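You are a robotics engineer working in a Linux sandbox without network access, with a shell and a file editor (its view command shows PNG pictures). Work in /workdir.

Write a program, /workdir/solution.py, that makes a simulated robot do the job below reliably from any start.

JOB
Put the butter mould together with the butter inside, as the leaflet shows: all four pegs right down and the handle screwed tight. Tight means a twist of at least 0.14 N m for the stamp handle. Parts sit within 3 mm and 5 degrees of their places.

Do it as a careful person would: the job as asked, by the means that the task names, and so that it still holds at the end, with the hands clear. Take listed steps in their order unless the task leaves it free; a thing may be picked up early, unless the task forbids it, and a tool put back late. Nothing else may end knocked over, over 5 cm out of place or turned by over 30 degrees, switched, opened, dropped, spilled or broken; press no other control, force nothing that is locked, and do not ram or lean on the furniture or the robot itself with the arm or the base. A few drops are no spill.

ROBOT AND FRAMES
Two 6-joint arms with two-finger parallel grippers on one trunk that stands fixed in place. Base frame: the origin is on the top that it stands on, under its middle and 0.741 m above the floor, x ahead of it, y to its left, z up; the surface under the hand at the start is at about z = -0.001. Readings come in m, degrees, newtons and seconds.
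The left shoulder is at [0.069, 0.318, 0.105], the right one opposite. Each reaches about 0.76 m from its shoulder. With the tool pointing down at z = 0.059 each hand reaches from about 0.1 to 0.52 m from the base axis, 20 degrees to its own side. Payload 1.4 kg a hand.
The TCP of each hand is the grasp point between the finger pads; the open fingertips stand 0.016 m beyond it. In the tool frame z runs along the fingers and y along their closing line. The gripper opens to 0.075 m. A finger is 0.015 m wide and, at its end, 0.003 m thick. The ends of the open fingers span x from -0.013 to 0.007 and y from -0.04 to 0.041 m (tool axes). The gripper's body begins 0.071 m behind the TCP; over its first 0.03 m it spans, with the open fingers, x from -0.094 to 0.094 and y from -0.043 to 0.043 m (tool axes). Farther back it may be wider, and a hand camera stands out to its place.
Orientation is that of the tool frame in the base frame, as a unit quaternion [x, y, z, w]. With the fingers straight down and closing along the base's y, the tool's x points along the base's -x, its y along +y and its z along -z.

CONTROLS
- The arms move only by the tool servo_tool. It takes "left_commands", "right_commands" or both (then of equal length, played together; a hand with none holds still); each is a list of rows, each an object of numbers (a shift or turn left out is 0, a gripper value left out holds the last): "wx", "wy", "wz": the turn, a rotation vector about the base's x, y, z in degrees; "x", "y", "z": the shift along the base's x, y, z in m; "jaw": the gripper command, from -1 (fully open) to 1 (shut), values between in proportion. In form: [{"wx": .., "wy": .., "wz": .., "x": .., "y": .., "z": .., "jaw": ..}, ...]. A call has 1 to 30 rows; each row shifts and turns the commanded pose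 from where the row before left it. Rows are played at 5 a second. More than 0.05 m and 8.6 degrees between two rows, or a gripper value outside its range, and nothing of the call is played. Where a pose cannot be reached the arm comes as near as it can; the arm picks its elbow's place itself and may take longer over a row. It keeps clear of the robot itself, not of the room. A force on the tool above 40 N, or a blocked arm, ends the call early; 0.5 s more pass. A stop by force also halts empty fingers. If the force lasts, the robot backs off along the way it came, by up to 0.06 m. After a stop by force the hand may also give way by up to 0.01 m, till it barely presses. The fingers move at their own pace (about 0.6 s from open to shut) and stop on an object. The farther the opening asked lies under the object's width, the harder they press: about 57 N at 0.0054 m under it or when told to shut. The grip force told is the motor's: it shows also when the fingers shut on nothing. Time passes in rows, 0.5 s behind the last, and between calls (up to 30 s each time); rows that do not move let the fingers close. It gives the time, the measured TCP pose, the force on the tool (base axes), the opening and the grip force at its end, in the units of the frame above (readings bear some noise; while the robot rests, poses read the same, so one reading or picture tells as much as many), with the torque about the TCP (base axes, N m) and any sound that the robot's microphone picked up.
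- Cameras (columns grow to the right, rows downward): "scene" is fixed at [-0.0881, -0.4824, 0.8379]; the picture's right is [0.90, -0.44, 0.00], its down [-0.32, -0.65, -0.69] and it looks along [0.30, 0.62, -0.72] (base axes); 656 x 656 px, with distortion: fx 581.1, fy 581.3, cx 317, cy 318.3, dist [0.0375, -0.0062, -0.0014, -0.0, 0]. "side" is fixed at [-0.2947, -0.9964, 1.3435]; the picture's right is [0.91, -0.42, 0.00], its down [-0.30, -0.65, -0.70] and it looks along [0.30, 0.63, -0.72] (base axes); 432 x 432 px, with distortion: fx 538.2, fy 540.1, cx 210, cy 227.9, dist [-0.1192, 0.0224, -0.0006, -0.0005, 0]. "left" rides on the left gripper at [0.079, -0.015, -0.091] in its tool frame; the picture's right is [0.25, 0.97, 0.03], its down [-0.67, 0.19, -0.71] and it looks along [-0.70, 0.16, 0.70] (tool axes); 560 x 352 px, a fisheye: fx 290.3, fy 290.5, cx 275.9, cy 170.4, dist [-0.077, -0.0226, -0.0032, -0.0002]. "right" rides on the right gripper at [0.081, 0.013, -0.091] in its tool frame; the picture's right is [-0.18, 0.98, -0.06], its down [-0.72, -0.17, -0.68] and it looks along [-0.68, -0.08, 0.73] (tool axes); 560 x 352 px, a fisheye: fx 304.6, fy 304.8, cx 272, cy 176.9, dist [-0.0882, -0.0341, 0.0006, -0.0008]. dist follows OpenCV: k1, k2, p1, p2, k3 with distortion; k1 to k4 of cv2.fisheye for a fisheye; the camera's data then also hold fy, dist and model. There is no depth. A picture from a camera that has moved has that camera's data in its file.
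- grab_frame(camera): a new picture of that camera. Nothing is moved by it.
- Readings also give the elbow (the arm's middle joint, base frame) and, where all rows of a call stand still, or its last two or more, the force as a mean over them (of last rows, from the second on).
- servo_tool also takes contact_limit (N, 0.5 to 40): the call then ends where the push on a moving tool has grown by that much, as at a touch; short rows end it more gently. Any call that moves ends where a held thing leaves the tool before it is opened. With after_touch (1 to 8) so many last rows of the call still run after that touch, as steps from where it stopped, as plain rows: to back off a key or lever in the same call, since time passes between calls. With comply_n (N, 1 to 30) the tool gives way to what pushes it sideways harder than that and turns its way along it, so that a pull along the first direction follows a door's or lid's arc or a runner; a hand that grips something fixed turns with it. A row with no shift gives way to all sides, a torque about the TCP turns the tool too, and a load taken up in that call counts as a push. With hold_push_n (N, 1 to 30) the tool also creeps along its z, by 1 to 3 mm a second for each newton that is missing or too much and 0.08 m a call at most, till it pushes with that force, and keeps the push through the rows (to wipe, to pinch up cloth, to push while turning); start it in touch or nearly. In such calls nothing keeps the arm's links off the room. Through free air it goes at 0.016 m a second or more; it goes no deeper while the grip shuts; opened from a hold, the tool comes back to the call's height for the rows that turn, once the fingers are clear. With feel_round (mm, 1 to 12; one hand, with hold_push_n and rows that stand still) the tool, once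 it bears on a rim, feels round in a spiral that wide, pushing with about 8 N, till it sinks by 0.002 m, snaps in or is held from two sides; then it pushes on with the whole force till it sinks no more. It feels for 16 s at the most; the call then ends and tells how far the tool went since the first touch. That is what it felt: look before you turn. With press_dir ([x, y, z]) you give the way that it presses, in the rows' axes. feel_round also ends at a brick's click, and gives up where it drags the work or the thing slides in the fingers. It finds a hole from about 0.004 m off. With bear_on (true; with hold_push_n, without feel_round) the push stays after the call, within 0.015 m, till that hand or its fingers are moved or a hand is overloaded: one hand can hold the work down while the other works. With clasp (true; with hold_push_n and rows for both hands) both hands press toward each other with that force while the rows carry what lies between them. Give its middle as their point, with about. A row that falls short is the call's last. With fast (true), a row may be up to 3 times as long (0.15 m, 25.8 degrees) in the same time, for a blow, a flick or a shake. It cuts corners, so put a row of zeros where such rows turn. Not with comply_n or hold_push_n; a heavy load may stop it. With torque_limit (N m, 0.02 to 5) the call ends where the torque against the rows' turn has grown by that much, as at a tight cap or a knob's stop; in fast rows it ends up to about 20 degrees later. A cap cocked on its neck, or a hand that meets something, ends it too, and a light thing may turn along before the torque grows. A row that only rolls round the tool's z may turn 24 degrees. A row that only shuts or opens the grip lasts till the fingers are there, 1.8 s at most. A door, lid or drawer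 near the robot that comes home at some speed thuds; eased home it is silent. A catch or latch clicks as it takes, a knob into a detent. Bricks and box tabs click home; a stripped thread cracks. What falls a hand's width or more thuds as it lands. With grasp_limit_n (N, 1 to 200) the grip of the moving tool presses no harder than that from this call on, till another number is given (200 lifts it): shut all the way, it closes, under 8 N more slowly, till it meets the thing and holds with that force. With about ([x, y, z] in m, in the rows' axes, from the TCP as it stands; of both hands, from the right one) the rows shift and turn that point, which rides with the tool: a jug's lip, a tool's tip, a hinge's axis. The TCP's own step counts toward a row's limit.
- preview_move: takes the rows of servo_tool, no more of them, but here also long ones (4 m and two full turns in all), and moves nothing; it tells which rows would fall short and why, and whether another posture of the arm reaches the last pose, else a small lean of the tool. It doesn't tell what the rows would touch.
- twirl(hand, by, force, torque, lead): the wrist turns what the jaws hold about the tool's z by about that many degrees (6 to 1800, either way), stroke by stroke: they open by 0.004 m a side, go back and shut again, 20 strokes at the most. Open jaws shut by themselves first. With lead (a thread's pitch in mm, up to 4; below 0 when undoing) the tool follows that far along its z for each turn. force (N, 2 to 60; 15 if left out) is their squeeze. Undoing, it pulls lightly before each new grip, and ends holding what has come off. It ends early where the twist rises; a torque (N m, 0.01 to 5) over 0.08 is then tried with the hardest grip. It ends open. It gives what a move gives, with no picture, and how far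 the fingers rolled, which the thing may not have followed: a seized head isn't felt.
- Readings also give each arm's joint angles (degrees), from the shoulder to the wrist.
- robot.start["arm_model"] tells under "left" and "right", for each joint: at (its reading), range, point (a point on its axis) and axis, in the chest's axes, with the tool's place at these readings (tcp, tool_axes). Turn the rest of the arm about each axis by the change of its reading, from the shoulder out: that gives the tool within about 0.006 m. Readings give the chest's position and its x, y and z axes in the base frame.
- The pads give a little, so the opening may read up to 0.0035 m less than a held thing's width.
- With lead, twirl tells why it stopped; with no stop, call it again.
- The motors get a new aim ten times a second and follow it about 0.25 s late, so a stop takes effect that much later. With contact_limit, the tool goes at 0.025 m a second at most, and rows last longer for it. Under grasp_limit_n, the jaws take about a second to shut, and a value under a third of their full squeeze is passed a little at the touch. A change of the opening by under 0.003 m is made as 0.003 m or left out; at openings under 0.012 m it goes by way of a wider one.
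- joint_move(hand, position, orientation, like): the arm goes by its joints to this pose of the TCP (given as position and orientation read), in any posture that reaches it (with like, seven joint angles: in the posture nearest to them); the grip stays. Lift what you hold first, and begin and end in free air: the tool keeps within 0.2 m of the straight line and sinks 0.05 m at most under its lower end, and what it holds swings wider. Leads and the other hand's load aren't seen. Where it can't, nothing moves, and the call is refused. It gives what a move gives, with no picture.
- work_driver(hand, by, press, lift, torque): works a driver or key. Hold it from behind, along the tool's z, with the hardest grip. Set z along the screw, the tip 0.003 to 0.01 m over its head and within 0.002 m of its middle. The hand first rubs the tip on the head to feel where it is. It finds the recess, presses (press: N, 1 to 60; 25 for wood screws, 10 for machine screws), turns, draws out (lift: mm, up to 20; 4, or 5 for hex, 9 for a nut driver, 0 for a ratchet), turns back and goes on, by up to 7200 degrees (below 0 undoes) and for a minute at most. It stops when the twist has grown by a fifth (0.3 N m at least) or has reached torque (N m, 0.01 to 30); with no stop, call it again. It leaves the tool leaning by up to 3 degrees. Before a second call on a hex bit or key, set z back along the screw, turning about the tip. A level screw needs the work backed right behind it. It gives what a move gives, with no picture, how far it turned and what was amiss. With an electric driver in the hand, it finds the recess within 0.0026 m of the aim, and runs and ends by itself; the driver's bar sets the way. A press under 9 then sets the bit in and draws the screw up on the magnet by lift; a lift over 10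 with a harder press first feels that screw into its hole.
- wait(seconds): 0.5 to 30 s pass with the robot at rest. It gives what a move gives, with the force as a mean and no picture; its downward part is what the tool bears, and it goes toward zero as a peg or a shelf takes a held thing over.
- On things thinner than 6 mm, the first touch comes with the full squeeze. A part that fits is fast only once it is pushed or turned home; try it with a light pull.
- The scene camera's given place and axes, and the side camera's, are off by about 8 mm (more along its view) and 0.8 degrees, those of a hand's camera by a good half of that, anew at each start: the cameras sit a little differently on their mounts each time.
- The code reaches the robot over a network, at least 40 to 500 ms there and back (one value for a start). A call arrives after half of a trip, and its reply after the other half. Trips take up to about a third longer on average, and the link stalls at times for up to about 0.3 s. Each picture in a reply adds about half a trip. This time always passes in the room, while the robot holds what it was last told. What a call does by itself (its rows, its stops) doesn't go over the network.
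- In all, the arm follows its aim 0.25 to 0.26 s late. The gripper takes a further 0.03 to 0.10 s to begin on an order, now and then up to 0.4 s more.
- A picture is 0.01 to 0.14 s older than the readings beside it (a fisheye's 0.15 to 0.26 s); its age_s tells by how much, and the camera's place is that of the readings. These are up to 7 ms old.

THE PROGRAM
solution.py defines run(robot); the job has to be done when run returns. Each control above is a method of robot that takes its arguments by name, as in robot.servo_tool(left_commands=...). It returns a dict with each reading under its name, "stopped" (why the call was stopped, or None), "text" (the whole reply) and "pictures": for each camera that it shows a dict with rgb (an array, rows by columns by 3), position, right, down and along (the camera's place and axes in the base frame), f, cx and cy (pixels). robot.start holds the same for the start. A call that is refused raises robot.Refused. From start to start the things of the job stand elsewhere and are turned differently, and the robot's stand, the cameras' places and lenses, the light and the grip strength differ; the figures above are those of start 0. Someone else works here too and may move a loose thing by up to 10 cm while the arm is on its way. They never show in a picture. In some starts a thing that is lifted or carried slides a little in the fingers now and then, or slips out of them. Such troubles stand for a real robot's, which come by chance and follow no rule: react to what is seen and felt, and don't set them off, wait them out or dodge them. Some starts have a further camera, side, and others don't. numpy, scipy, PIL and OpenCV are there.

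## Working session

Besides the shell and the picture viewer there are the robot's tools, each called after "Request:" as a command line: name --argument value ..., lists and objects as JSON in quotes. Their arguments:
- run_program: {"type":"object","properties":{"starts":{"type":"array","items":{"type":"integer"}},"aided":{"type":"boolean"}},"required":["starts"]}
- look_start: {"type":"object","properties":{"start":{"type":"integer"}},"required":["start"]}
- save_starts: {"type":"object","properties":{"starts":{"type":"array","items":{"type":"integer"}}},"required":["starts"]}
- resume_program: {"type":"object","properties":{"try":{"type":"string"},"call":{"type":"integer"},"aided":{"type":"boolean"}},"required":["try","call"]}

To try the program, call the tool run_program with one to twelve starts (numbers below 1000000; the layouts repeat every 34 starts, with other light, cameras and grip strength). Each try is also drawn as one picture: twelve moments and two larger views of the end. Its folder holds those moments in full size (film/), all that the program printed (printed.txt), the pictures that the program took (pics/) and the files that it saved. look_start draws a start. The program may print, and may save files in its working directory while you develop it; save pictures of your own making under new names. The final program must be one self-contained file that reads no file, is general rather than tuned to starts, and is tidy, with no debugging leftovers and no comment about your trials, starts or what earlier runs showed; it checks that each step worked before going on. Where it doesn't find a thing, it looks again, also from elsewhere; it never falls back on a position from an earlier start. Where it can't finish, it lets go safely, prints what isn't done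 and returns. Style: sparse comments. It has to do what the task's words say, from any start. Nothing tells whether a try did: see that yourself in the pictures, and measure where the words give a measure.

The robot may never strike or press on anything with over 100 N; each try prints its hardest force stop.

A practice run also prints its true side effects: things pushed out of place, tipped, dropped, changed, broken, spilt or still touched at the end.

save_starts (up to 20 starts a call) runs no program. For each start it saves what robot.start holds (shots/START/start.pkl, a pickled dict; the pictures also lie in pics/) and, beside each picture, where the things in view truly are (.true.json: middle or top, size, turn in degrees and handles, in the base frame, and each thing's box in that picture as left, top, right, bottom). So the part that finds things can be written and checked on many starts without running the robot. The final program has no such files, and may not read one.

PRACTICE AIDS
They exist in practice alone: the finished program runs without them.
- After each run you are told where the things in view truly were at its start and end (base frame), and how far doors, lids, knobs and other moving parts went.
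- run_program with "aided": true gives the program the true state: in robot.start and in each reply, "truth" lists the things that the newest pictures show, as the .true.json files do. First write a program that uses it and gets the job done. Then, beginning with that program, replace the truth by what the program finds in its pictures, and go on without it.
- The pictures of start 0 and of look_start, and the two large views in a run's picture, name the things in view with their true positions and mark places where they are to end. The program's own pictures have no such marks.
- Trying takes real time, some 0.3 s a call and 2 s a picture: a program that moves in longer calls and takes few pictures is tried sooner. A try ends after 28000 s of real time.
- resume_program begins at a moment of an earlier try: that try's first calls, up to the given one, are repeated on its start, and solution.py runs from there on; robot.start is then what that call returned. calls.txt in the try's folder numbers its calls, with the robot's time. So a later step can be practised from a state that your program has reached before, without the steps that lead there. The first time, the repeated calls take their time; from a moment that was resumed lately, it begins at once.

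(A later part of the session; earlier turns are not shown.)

View /workdir/pics/m.png

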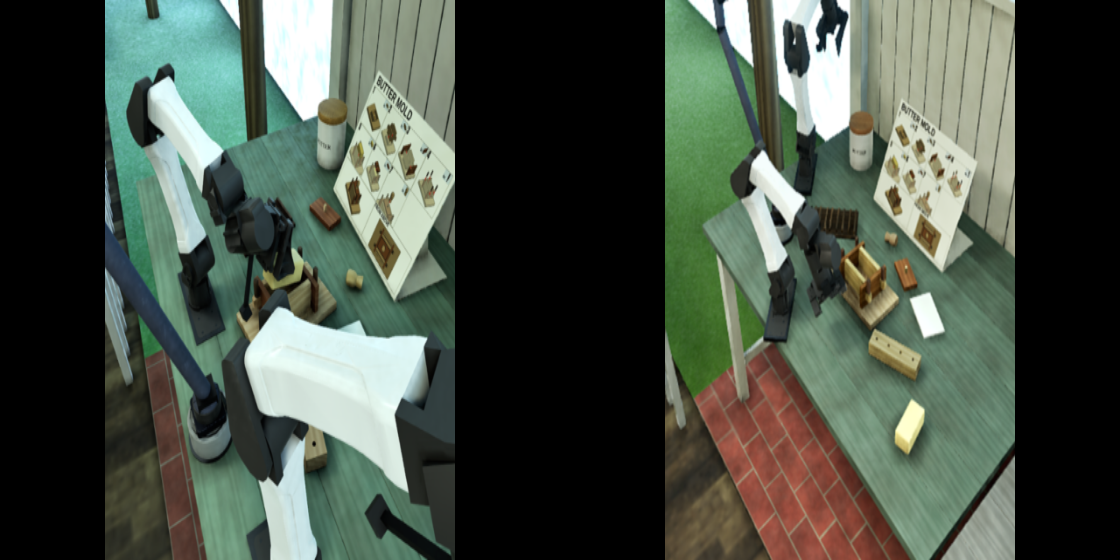

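```bash
cd /workdir && ls src && wc -l src/* && cat src/e_arm.py
```

```text
a_geom.py
b_shapes.py
c_fit.py
d_kin.py
e_arm.py
g_scene.py
h_search.py
i_survey.py
k_plan.py
kin.py
m_job.py
z_dev.py
   207 src/a_geom.py
    58 src/b_shapes.py
    99 src/c_fit.py
    63 src/d_kin.py
   313 src/e_arm.py
   220 src/g_scene.py
   104 src/h_search.py
   255 src/i_survey.py
   206 src/k_plan.py
    47 src/kin.py
   468 src/m_job.py
   158 src/z_dev.py
  2198 total


# ---------------------------------------------------------------- one arm

LAG = np.array([0.4, 0.95, 0.9, 0.75, 0.75, 0.65])  # a moving joint trails its command by this much
BREAKAWAY = np.array([0.5, 1.0, 1.0, 0.85, 0.8, 0.6])
PLAY = np.array([0.17, 0.06, 0.02, 0.02, 0.05, 0.04])
MOST_LEAD = np.array([1, 1, 1, 5, 5, 2])
STIFFNESS = np.array([80, 80, 80, 10, 10, 10]) * RAD
TUCKED = np.array([0, -14, -14, -8, 0, 0.0])
REST = np.array([0, 25.4, -16.3, -8.4, 0, 0])  # the posture in which the position reads true

# An arm's errors by row: joint zeros, sag per N m, sine and cosine terms, foot, tool, reading at rest.
ERROR_MEAN = np.array([[0, 0, 0, 0, 0, 0], [0, 0.03, 0.02, 0.23, 0.05, 0], [0, 0, 0, 0, 0, 0], [0, 0, 0, 0, 0, 0],
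                       [0, 0, 5, 0, -0.5, 0], [0, 0, 0, 0, 0, 0], [0, 0, -5, 0, 0, 0]])
ERROR_SPREAD = np.array([[1, 1.5, 1.5, 4, 4, 4], [0, 0.05, 0.05, 0.15, 0.15, 0], [0.7] * 6, [0.7] * 6,
                         [2, 2, 6, 0.5, 0.6, 0], [0.6, 0.6, 0.6, 0.2, 0.2, 0.2], [2, 2, 6, 0, 0, 0]])

# Balls (x, y, z, radius) that cover a finger, the rest of the hand, and the links by their number.
FINGER_BALLS = np.array([(2.5, 1, 12, 3), (-5.5, 1.5, 10, 3), (1, 2.5, 2, 4.5), (-12, 3, 2, 4), (0, 4, -11, 5.5),
                         (-21, 4, -7, 4.5), (-30, 6, -17, 6), (-3, 8, -30, 9), (-41, 9, -31, 9), (-55, 13, -48, 12),
                         (-85, 13, -60, 12), (-6, 13, -56, 12), (-30, 13, -52, 12)])
HAND_BALLS = np.array([(x, y, -84, 25) for x in (-18, -70) for y in (-40, 0, 40)]
                      + [(-44, 0, -115, 36), (-44, 0, -160, 38), (10, 0, -118, 14), (45, 0, -110, 16)])
LINK_BALLS = [(3, (68, 0, 0), 46), (3, (0, 0, 74), 48), (2, (-70, 0, 0), 42), (2, (-140, 0, 0), 42),
              (2, (-200, 0, -10), 50), (1, (0, 0, 0), 52), (1, (0, 0, -70), 42), (1, (0, 0, -130), 36),
              (1, (0, 0, -190), 40), (0, (0, 0, 0), 48), (0, (-20, 0, -60), 48)]


class Trouble(Exception):
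    pass


class Lost(Trouble):
    def __init__(self, thing):
        super().__init__(f"the {thing.kind} is not where it was")
        self.thing = thing


def true_pose(hand, errors, q):
    zero, sag, sine, cosine, foot, tool, _ = errors
    q = q + zero + sag * weight_torques(hand, q) + sine * np.sin(q * RAD) + cosine * (np.cos(q * RAD) - 1)
    return pose(FOOT[hand]) @ twist(foot) @ pose(-FOOT[hand]) @ forward(hand, q) @ twist(tool)


def reading_shift(hand, errors):
    return (true_pose(hand, errors, REST) - forward(hand, REST))[:3, 3] + errors[6, :3]


class Arm:
    """Poses are in the base frame, shifted so that the table's top is at z = 0."""

    def __init__(self, robot, hand):
        self.robot, self.hand = robot, hand
        self.outward = 1 if hand == "left" else -1
        self.parking = TUCKED + (65 * self.outward, 0, 0, 0, 0, 0)
        self.errors = ERROR_MEAN
        self.slack = pose()  # what the latest picture adds to the model
        self.way = np.zeros(6)  # where each joint stands in its play
        self.doubt = np.full(6, 0.1)  # variance of the command as it is known here
        self.shy = 5.0  # how far it keeps from the robot's body
        self.load = self.grip_width = 0.0
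        self.held = self.grasp = self.mount = None
        self.note(robot.start)
        self.command = self.read

    def note(self, reply):
        self.reply = reply
        position, orientation, width = [reply[f"{self.hand}_{name}"] for name in ("position", "orientation", "width")]
        self.read = pose(np.multiply(position, 1000), Rotation.from_quat(orientation).as_matrix())
        self.width, self.torque = width * 1000, reply[f"{self.hand}_torque"][2]
        self.shift = reading_shift(self.hand, self.errors)
        self.motors = self.angles(self.read)

    def angles(self, read):
        return inverse(self.hand, pose(-self.shift) @ read)

    @property
    def q(self):
        return self.motors - PLAY * self.way

    def place(self, q):
        return self.slack @ true_pose(self.hand, self.errors, q)

    def world(self):
        return self.place(self.q)

    def solve(self, T):
        zero = self.errors[0]
        q = inverse(self.hand, T) - zero
        for _ in range(3):
            q = inverse(self.hand, T @ np.linalg.inv(self.place(q)) @ forward(self.hand, q + zero)) - zero
        return q

    def reading(self, q):
        return pose(self.shift) @ forward(self.hand, q)

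    def spare(self, q):
        """How far the joints are from their ends. The controller checks them for the pose as read, too."""
        both = np.array([q, inverse(self.hand, self.reading(q))])
        return np.minimum(both - LOW, HIGH - both).min(0)

    def bounded(self, q):
        ends = LOW - (1, 1, 4, 1, 1, 1), HIGH + 1
        return self.angles(forward(self.hand, inverse(self.hand, self.reading(np.clip(q, *ends))).clip(*ends)))

    def reach(self, T):
        """Like solve, but leans the tool outward or draws it inward where the wrist or the elbow is at its end."""
        T = T.copy()
        for _ in range(12):
            q = self.solve(T)
            elbow, wrist = (0.5 - self.spare(q)[..., 2:4]).clip(0, 20).T
            if max(elbow.max(), wrist.max()) < 0.3:
                break
            swing = spin(Z, q[..., 0])
            T[..., :3, :3] = swing @ spin(Y, -0.6 * wrist) @ spin(Z, -q[..., 0]) @ T[..., :3, :3]
            T[..., :3, 3] += swing[..., 0] * (elbow * np.sign(q[..., 2]))[..., None]
        return q

    def jacobian(self, tip):
        """Motion of a point of the tool for one degree of each joint."""
        places, axes, _ = joint_lines(self.hand, self.q + self.errors[0])
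        return np.vstack([np.cross(axes, apply(self.world(), tip) - places).T * RAD, axes.T])

    def strain(self, force):
        """How far the command has to lead the joints for the tool to exert a force."""
        return force @ self.jacobian(PAD)[:3] / RAD / 1000 / STIFFNESS

    def balls(self, q, width):
        fingers = [(FINGER_BALLS + (0, width / 2, 0, 0)) * (1, side, 1, 1) for side in SIGNS]
        local = np.vstack(fingers + [HAND_BALLS, np.r_[apply(self.mount, -8 * Z), 20]])
        tool = self.place(q)
        links = skeleton(self.hand, q + self.errors[0])
        centres = [local[:, :3] @ tool[:, :3, :3].swapaxes(1, 2) + tool[:, None, :3, 3]]
        centres += [(links[:, i, :3] @ np.r_[at, 1])[:, None] for i, at, _ in LINK_BALLS]
        return np.concatenate(centres, 1), np.r_[local[:, 3], [r for *_, r in LINK_BALLS]]

    def own_room(self, centres, radii):
        """How far the arm's balls are from the stand and from its own links."""
        hand = slice(0, -len(LINK_BALLS))
        links = norm(centres[:, hand, None] - centres[:, None, -5:]) - radii[hand, None] - radii[-5:]
        return np.minimum(links.min((1, 2)), (STAND.distance(centres[:, :-2]) - radii[:-2]).min(1)) - self.shy

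    def cargo(self):
        return apply(self.held.T, self.held.shape.outposts) if self.held else None

    def calibrate(self, sightings, board, spread):
        """Fits the errors to tool poses seen from the board. Returns the board's pose and the worst misfit."""
        reads, ways, seen, weights = [np.array(a) for a in zip(*sightings)]

        def unpack(x):
            return ERROR_MEAN + ERROR_SPREAD * x[3:].reshape(-1, 6), board @ flat(*x[:2] * spread, 0, x[2] * spread / 5)

        def misfit(x):
            errors, placed = unpack(x)
            q = inverse(self.hand, pose(-reading_shift(self.hand, errors)) @ reads) - PLAY * ways
            D = np.linalg.inv(placed @ seen) @ true_pose(self.hand, errors, q)
            return np.r_[np.einsum("nij,nj->ni", weights, np.c_[D[:, :3, 3], rotvec(D[:, :3, :3])]).ravel(), x]

        result = least_squares(misfit, np.zeros(3 + ERROR_MEAN.size), method="lm", ftol=1e-3)
        self.errors, board = unpack(result.x)
        self.slack = pose()
        self.note(self.reply)
        return board, norm(result.fun[:6 * len(reads)].reshape(-1, 6)).max()

    def servo(self, rows, **options):
        before = self.motors
        self.note(self.robot.servo_tool(**{f"{self.hand}_commands": rows}, **options))
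        self.way = (self.way + (self.motors - before) / 0.17).clip(-1, 1)
        done = not self.reply["stopped"] and "short" not in self.reply["text"]
        if "robot's body" in self.reply["text"]:
            self.shy += np.clip(self.own_room(*self.balls(self.q[None], self.width))[0] + 4, 0, 20)
        if not done:
            self.command, self.doubt = self.read, np.full(6, 0.1 if self.reply["stopped"] else 4.0)
            if not self.reply["stopped"]:
                self.reset()
        if self.held and self.width < self.grip_width / 2:
            raise Lost(self.let_go())
        return done

    def reset(self):
        """A row that fell short leaves the command unknown. A move by the joints sets it anew."""
        with contextlib.suppress(self.robot.Refused):
            place = {name: self.reply[f"{self.hand}_{name}"] for name in ("position", "orientation")}
            self.note(self.robot.joint_move(hand=self.hand, **place))
            self.doubt = np.full(6, 0.3)

    def play(self, joints, **options):
        """Commands these joint angles, a row each. Tells whether all were played."""
        rows, poses = [], [self.command]
        for T in self.reading(self.bounded(joints)):
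            step = np.r_[T[:3, 3] - poses[-1][:3, 3], rotvec(T[:3, :3] @ poses[-1][:3, :3].T)]
            count = int(max(norm(step[:3]) / 48, norm(step[3:]) / 8.4)) + 1
            step /= count
            for rest in range(count - 1, -1, -1):
                rows.append(dict(zip(("x", "y", "z", "wx", "wy", "wz"), np.r_[step[:3] / 1000, step[3:]].tolist())))
                poses.append(pose(T[:3, 3] - rest * step[:3], rot(-rest * step[3:]) @ T[:3, :3]))
        for first in range(0, len(rows), 30):
            self.command = poses[min(first + 30, len(rows))]
            if not self.servo(rows[first:first + 30], **options):
                return False
        return True

    def follow(self, path, pace=30.0, free=True, urge=0.0, **options):
        """Moves through joint angles at pace mm a row, leading each joint by its friction."""
        corners = np.vstack([self.q, path])
        tools = forward(self.hand, corners)
        steps = []
        for a, b, A, B in zip(corners, corners[1:], tools, tools[1:]):
            d = offset(A, B)
            count = int(max(norm(d[:3]), 4.2 * norm(d[3:]), 4.2 * abs(b - a).max()) / pace) + 1
            steps += list(np.linspace(a, b, count + 1)[1:])
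        anchor, lead, run, joints = corners[0], np.zeros(6), np.zeros(6), []
        for q in self.bounded(steps):
            moved = (q - anchor) * (abs(q - anchor) > 0.12)
            run = np.where(moved * run < 0, 0, run) + moved
            anchor, lead = anchor + moved, np.sign(run) * (LAG + PLAY)
            joints += [q + lead] if joints else [corners[0] + lead, q + lead]
        carry = self.strain(Z * self.load)
        if not self.play(np.array(joints + joints[-1:]) + carry + urge, **options):
            return False
        self.way = np.where(abs(run) > 0.8, np.sign(run), self.way)
        if free and self.q[2] > -40:
            most = 0.4 + 2 * np.sqrt(self.doubt)
            surplus = (self.angles(self.command) - self.motors - np.sign(run) * LAG - carry).clip(-most, most)
            gain = self.doubt / (self.doubt + 0.06) * (abs(run) > 1.1 + most)
            self.command = self.reading(self.angles(self.command) - gain * surplus)
            self.doubt = self.doubt * (1 - gain) + 0.001
            self.surplus = surplus * (gain > 0)  #DEV
        return True

    def line(self, goal, pace=6.0, free=True):
        start = self.world()
        d = offset(start, goal)
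        shares = np.linspace(0, 1, int(max(norm(d[:3]), 3 * norm(d[3:])) / pace * 1.1) + 2)[1:]
        return self.follow(self.reach(np.array([start @ twist(d * s) for s in shares])), 1.5 * pace, free)

    def push(self, goal, pace, patience):
        """Works toward a pose in touch with things. Joints that fall behind are led farther."""
        start, urge = self.world(), np.zeros(6)
        d, way = offset(start, goal), unit((goal - start)[:3, 3])
        for share in np.linspace(0, 1, int(norm(d[:3]) / pace) + 2)[1:]:
            aim = start @ twist(d * share)
            q = self.solve(aim)
            for _ in range(patience):
                if not self.follow([q], 3, False, urge):
                    return False
                urge = (urge + 0.8 * (q - self.q) * (abs(q - self.q) > 0.3)).clip(-MOST_LEAD, MOST_LEAD)
                log("  push", self.miss(aim, PAD), urge, self.reply[self.hand + "_force"])  #DEV
                if (aim - self.world())[:3, 3] @ way < 2.2:
                    break
            else:
                return False
        return True

    def dip(self, tip, depth):
        """The turn of the shoulder that lowers a point of the tool. One joint alone moves it smoothly."""
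        return np.eye(6)[1] * depth / -self.jacobian(tip)[2, 1]

    def step(self, change, urge=0.0):
        """Turns some joints by a little. The others are left unstrained, so that their friction holds them."""
        way = np.sign(change)
        aim = np.where(way != 0, self.q + change + way * (BREAKAWAY + PLAY), self.motors)
        aim = aim + self.strain(Z * self.load) + urge
        return self.play(np.array([(self.angles(self.command) + aim) / 2, aim, aim, aim]))

    def miss(self, goal, tip):
        T = self.world()
        return np.r_[apply(goal, tip) - apply(T, tip), rotvec(goal[:3, :3] @ T[:3, :3].T)]

    def settle(self, goal, tolerance, tip=(0, 0, 0), axes=np.eye(3), tries=8):
        """Brings a point of the tool within a tolerance along and about some axes, moving as few joints as will do."""
        scale = np.kron(np.eye(2), axes.T) / np.asarray(tolerance, float)[:, None]
        urge = np.zeros(6)
        for _ in range(tries):
            miss, J = scale @ self.miss(goal, tip), scale @ self.jacobian(tip)
            if abs(miss).max() < 1:
                return True
            options, spare = [], self.spare(self.q).clip(0)
            ends = np.where(self.q < (LOW + HIGH) / 2, (-spare, HIGH - self.q), (LOW - self.q, spare))
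            for chosen in list(itertools.product((0, 1), repeat=6))[1:]:
                A = J * chosen
                change = np.linalg.solve(A.T @ A + 0.02 * np.eye(6), A.T @ miss)
                change = change.clip(*ends) * chosen
                options.append((norm(miss - A @ change) ** 2 + 0.15 ** 2 * (A * A).sum(), change))
            before, change = self.q, min(options, key=lambda option: option[0])[1]
            if not self.step(change, urge):
                break
            short = before + change - self.q
            urge = (urge + 0.5 * short * (abs(short) > 0.25)).clip(-0.7, 0.7)
        return abs(scale @ self.miss(goal, tip)).max() < 1

    def open(self, width=75.0, rows=2, **options):
        self.servo([{"jaw": float(np.clip(1 - width / 37.5, -1, 1))}] * rows, **options)

    def grip(self, force=200, width=0.0):
        self.open(width, 4, grasp_limit_n=force)
        self.grip_width = self.width

    def grip_softly(self, width):
        """The opening bounds the squeeze, since the force limit may be passed at the touch."""
        wide = min(self.width, width + 12)
        for under in (2.7, 3.2, 3.7, 4.4, 5.2):
            self.open(wide)
            self.grip(5, width - under)
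            log("soft", self.width, self.reply[f"{self.hand}_grasp_force"])  #DEV
            if self.reply[f"{self.hand}_grasp_force"] > 4:
                return

    def let_go(self):
        part, self.held, self.load = self.held, None, 0.0
        part.rest(None, part.world())
        return part
```

```bash
cd /workdir && cat src/g_scene.py
```

```text
# ---------------------------------------------------------------- the things on the table

def level(shift, yaw, give=0.0):
    """Spread of a thing that stands on a level face."""
    return shift, shift, give, give, give, yaw


class Thing:
    """T is its pose on what carries it: another thing, an arm, or the table (None)."""

    def __init__(self, kind, T, parent=None, spread=None):
        self.kind, self.shape = kind, SHAPES[kind]
        self.rest(parent, T, spread)

    def rest(self, parent, T, spread=None):
        """From now on the thing is expected within a spread of this pose."""
        self.parent, self.T, self.expected, self.spread = parent, T, T, spread

    def world(self):
        return self.parent.world() @ self.T if self.parent else self.T

    def centre(self):
        return apply(self.world(), self.shape.centre)

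    def root(self):
        return self.parent.root() if isinstance(self.parent, Thing) else self


class View:
    """A picture, and how the arms stood when it was taken."""

    def __init__(self, data, arms, arm=None):
        self.picture, self.arm = Picture(data), arm
        if arm:
            self.read, self.way, self.width, self.slack = arm.read, arm.way, arm.width, arm.slack
        else:
            self.slack = pose(Z * ERROR_MEAN[4, 2])
        self.postures = [(a, a.q, a.width) for a in arms]
        self.paints = None

    def mount(self):
        return self.arm.mount if self.arm else pose()

    def unslacked(self):
        if not self.arm:
            return self.picture.pose
        return true_pose(self.arm.hand, self.arm.errors, self.arm.angles(self.read) - PLAY * self.way)

    def eye(self):
        return self.slack @ self.unslacked() @ self.mount()


def gripper(tool, width, traced=False):
    fingers = [Node(tool, pose(Y * s * width / 2), FINGERS[s], margin=0 if traced else 1.2, traced=traced) for s in SIGNS]
    return [tool, Node(tool, pose(), PALM, traced=False)] + fingers


class Match:
    """Fits the things named in spreads to a view, starting from guesses. The other things only hide them."""

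    def __init__(self, view, things, spreads, doubt, reaches, guesses=()):
        self.view, self.spreads = view, spreads
        tool = Node(None, inv(view.mount()))
        self.slack = Node(tool, pose(), spread=doubt)
        self.nodes = {view.arm: tool, None: Node(self.slack, inv(view.slack @ view.unslacked()))}
        pivots = [self.slack]

        def node(thing):
            if thing not in self.nodes:
                if isinstance(thing, Arm):
                    self.nodes[thing] = Node(node(None), thing.world())
                else:
                    T = guesses[thing] if thing in guesses else thing.T
                    about = pose(PAD if thing.parent is view.arm is not None else apply(T, thing.shape.centre))
                    pivots.append(Node(node(thing.parent), about, spread=spreads.get(thing)))
                    if thing.parent and thing not in guesses:
                        pivots[-1].prior = thing.expected @ inv(T) @ about
                    self.nodes[thing] = Node(pivots[-1], inv(about) @ T, thing.shape, margin=2 * (thing not in spreads),
                                             traced=thing in spreads)
            return self.nodes[thing]

        shapes = [node(t) for t in things] + (gripper(tool, view.width) if view.arm else [])
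        fit(view.picture, pivots + shapes, reaches)

    def pose(self, thing):
        return self.nodes[thing].parent.T @ self.nodes[thing].T

    def support(self, *things):
        """The share of the things' outlines that the picture shows."""
        nodes = [self.nodes[t] for t in things]
        return sum(n.support * (n.count + 1) for n in nodes) / (sum(n.count for n in nodes) + 4)

    def colour(self, thing):
        """The share of a thing's rim that has its paint."""
        picture = self.view.picture
        points, normals = self.nodes[thing].outline
        if not len(points):
            return 0.0
        u, v = picture.project(unit(points) - 2.5 * normals / picture.f)[0].round().astype(int).T
        shares = paint_shares(self.view)[thing.shape.solids[0].paint]
        return float(shares[v.clip(0, shares.shape[0] - 1), u.clip(0, shares.shape[1] - 1)].mean())

    def tool(self):
        return inv(self.slack.T @ self.nodes[None].T)

    def accept(self):
        for thing in self.spreads:
            thing.T = self.pose(thing)
        self.view.slack = self.tool() @ inv(self.view.unslacked())


class Scene:
    def __init__(self, robot):
        self.robot = robot
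        self.arms = [Arm(robot, hand) for hand in HANDS]
        self.things, self.walls = [], np.zeros((0, 3))
        self.random = np.random.default_rng(0)
        for arm in self.arms:
            data = robot.start["pictures"].get(arm.hand) or robot.grab_frame(camera=arm.hand)["pictures"][arm.hand]
            arm.mount = inv(arm.read) @ Picture(data).pose

    def view(self, camera):
        arm = next((a for a in self.arms if a.hand == camera), None)
        return View(self.robot.grab_frame(camera=camera)["pictures"][camera], self.arms, arm)

    def family(self, root):
        return sorted((t for t in self.things if t.root() is root), key=lambda t: t is not root)

    def other(self, arm):
        return self.arms[arm is self.arms[0]]

    def inland(self, points):
        """How far points are from where a wall may stand."""
        return -(points[..., :2] @ self.walls[:, :2].T + self.walls[:, 2]).max(-1, initial=-130)

    def distance(self, points, ignore=(), table=True):
        """How far points are from the walls, from the table and from the things."""
        result = np.minimum(points[..., 2] + 130 * (not table), self.inland(points))
        for thing in self.things:
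            if thing not in ignore:
                shape, local = thing.shape, apply(inv(thing.world()), points)
                near = norm(local - local.clip(shape.points.min(0), shape.points.max(0))) < result
                result[near] = np.minimum(result[near], shape.gap(local[near]))
        return result

    def clearance(self, arm, q, width, ignore=(), load=None, beside=None):
        """The least room round the arm and round points that it carries. The other arm is as it is, or as beside."""
        (centres, radii), other, ignore = arm.balls(q, width), self.other(arm), [*ignore, arm.held]
        far, far_radii = other.balls((other.q if beside is None else beside)[None], other.width)
        rooms = [(self.distance(centres[:, :-2], ignore) - radii[:-2]).min(1), 2 * arm.own_room(centres, radii),
                 (norm(centres[:, :, None] - far) - radii[:, None] - far_radii).min((1, 2)) - 8]
        if load is not None:
            points = np.array([apply(T, load) for T in arm.place(q)])
            own = norm(points[:, :, None] - centres[:, None, -5:]) - radii[-5:]
            rooms += [self.distance(points, ignore).min(1), STAND.distance(points).min(1) + 10, own.min((1, 2))]
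        return np.min(rooms, 0)

    def route(self, arm, goal, margin=25):
        """Joint angles that lead to the goal with room to spare, or None."""
        def raised(q, by):
            return np.clip(q + (0, -by, 0, by, 0, 0), np.minimum(LOW, q), np.maximum(HIGH - 1, q))

        def tucked(q):
            return TUCKED + q * (1, 0, 0, 0, 0, 1)

        start = arm.q
        lifts = sorted(itertools.product((0, 7, 15, 28), repeat=2), key=sum)
        paths = [[start, raised(start, a), raised(goal, b), goal] for a, b in lifts]
        paths += [[*path[:2], tucked(start), tucked(goal), *path[2:]] for path in paths]
        detours = (start + goal) / 2 + self.random.normal((0, -15, 0, 0, 0, 0), (25, 15, 20, 20, 25, 40), (120, 6))
        paths += [[start, q, goal] for q in detours.clip(LOW + 3, HIGH - 3)]
        best, chosen = -0.6 * margin, None
        for tried, path in enumerate(paths):
            q = np.vstack([np.linspace(a, b, int(abs(b - a).max() / 3) + 2) for a, b in zip(path, path[1:])])
            room = self.clearance(arm, arm.bounded(q), arm.width, load=arm.cargo())
            room = np.minimum(room, 10 * arm.spare(q)[:, 2] + 60)
            gone = np.r_[0, np.cumsum(abs(np.diff(q, axis=0)).max(1))]
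            needed = np.minimum(np.minimum(room[0] + 0.5 * gone, room[-1] + 0.5 * (gone[-1] - gone)) - 2, margin)
            spare = (room - needed).min()
            if spare > best and room.min() > min(room[0], room[-1], 8) - 2:
                best, chosen = spare, np.array(path[1:])
            if best >= -margin * (tried > 30):
                break
        return chosen

    def travel(self, arm, goal, margin=25):
        for extra in (0, 20):
            path = self.route(arm, goal, margin + extra)
            if path is None:
                log("NOWAY", arm.q, goal, self.clearance(arm, np.array([arm.q, goal]), arm.width, load=arm.cargo()))  #DEV
                raise Trouble("there is no free way for the arm")
            done = arm.follow(path, 22 if arm.held or extra else 32)
            arm.slack = pose()
            if done:
                return
        raise Trouble("the arm is stopped on its way")

    def park(self, arm):
        if abs(arm.q - arm.bounded(arm.parking)).max() > 5:
            self.travel(arm, arm.parking)

    def viewpoints(self, arm, target, near, count):
        """Postures from which the hand's camera sees a point past the fingers, the close and steep ones first."""
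        def gazes():
            tools = forward(arm.hand, q + arm.errors[0])
            return (tools @ arm.mount)[:, :3, 3], tools[:, :3, :3] @ unit(np.array([-0.5, 0, 1]))

        q = self.random.uniform((0, -50, -62, -75, -60, -112), (0, 60, 65, -5, 60, 112), (30000, 6))
        eyes, gaze = gazes()
        hits = eyes + gaze * (target - eyes)[:, 2:] / gaze[:, 2:]
        q[:, 0] = (heading(target - FOOT[arm.hand]) - heading((hits - FOOT[arm.hand]).T) + 180) % 360 - 180
        eyes, gaze = gazes()
        rays, far = unit(target - eyes), norm(target - eyes)
        ahead = (rays * gaze).sum(1)
        good = (ahead > 0.96) & (far > near) & (rays[:, 2] < -0.45) & (eyes[:, 2] > 190) & (abs(q[:, 0]) < 130)
        q = q[good][np.argsort((far + 400 * rays[:, 2] - 2500 * ahead)[good])][:4 * count]
        q = q[arm.spare(q).min(1) > 0]
        return q[self.clearance(arm, q, 75, load=arm.cargo()) > 50][:count] if len(q) else q
```

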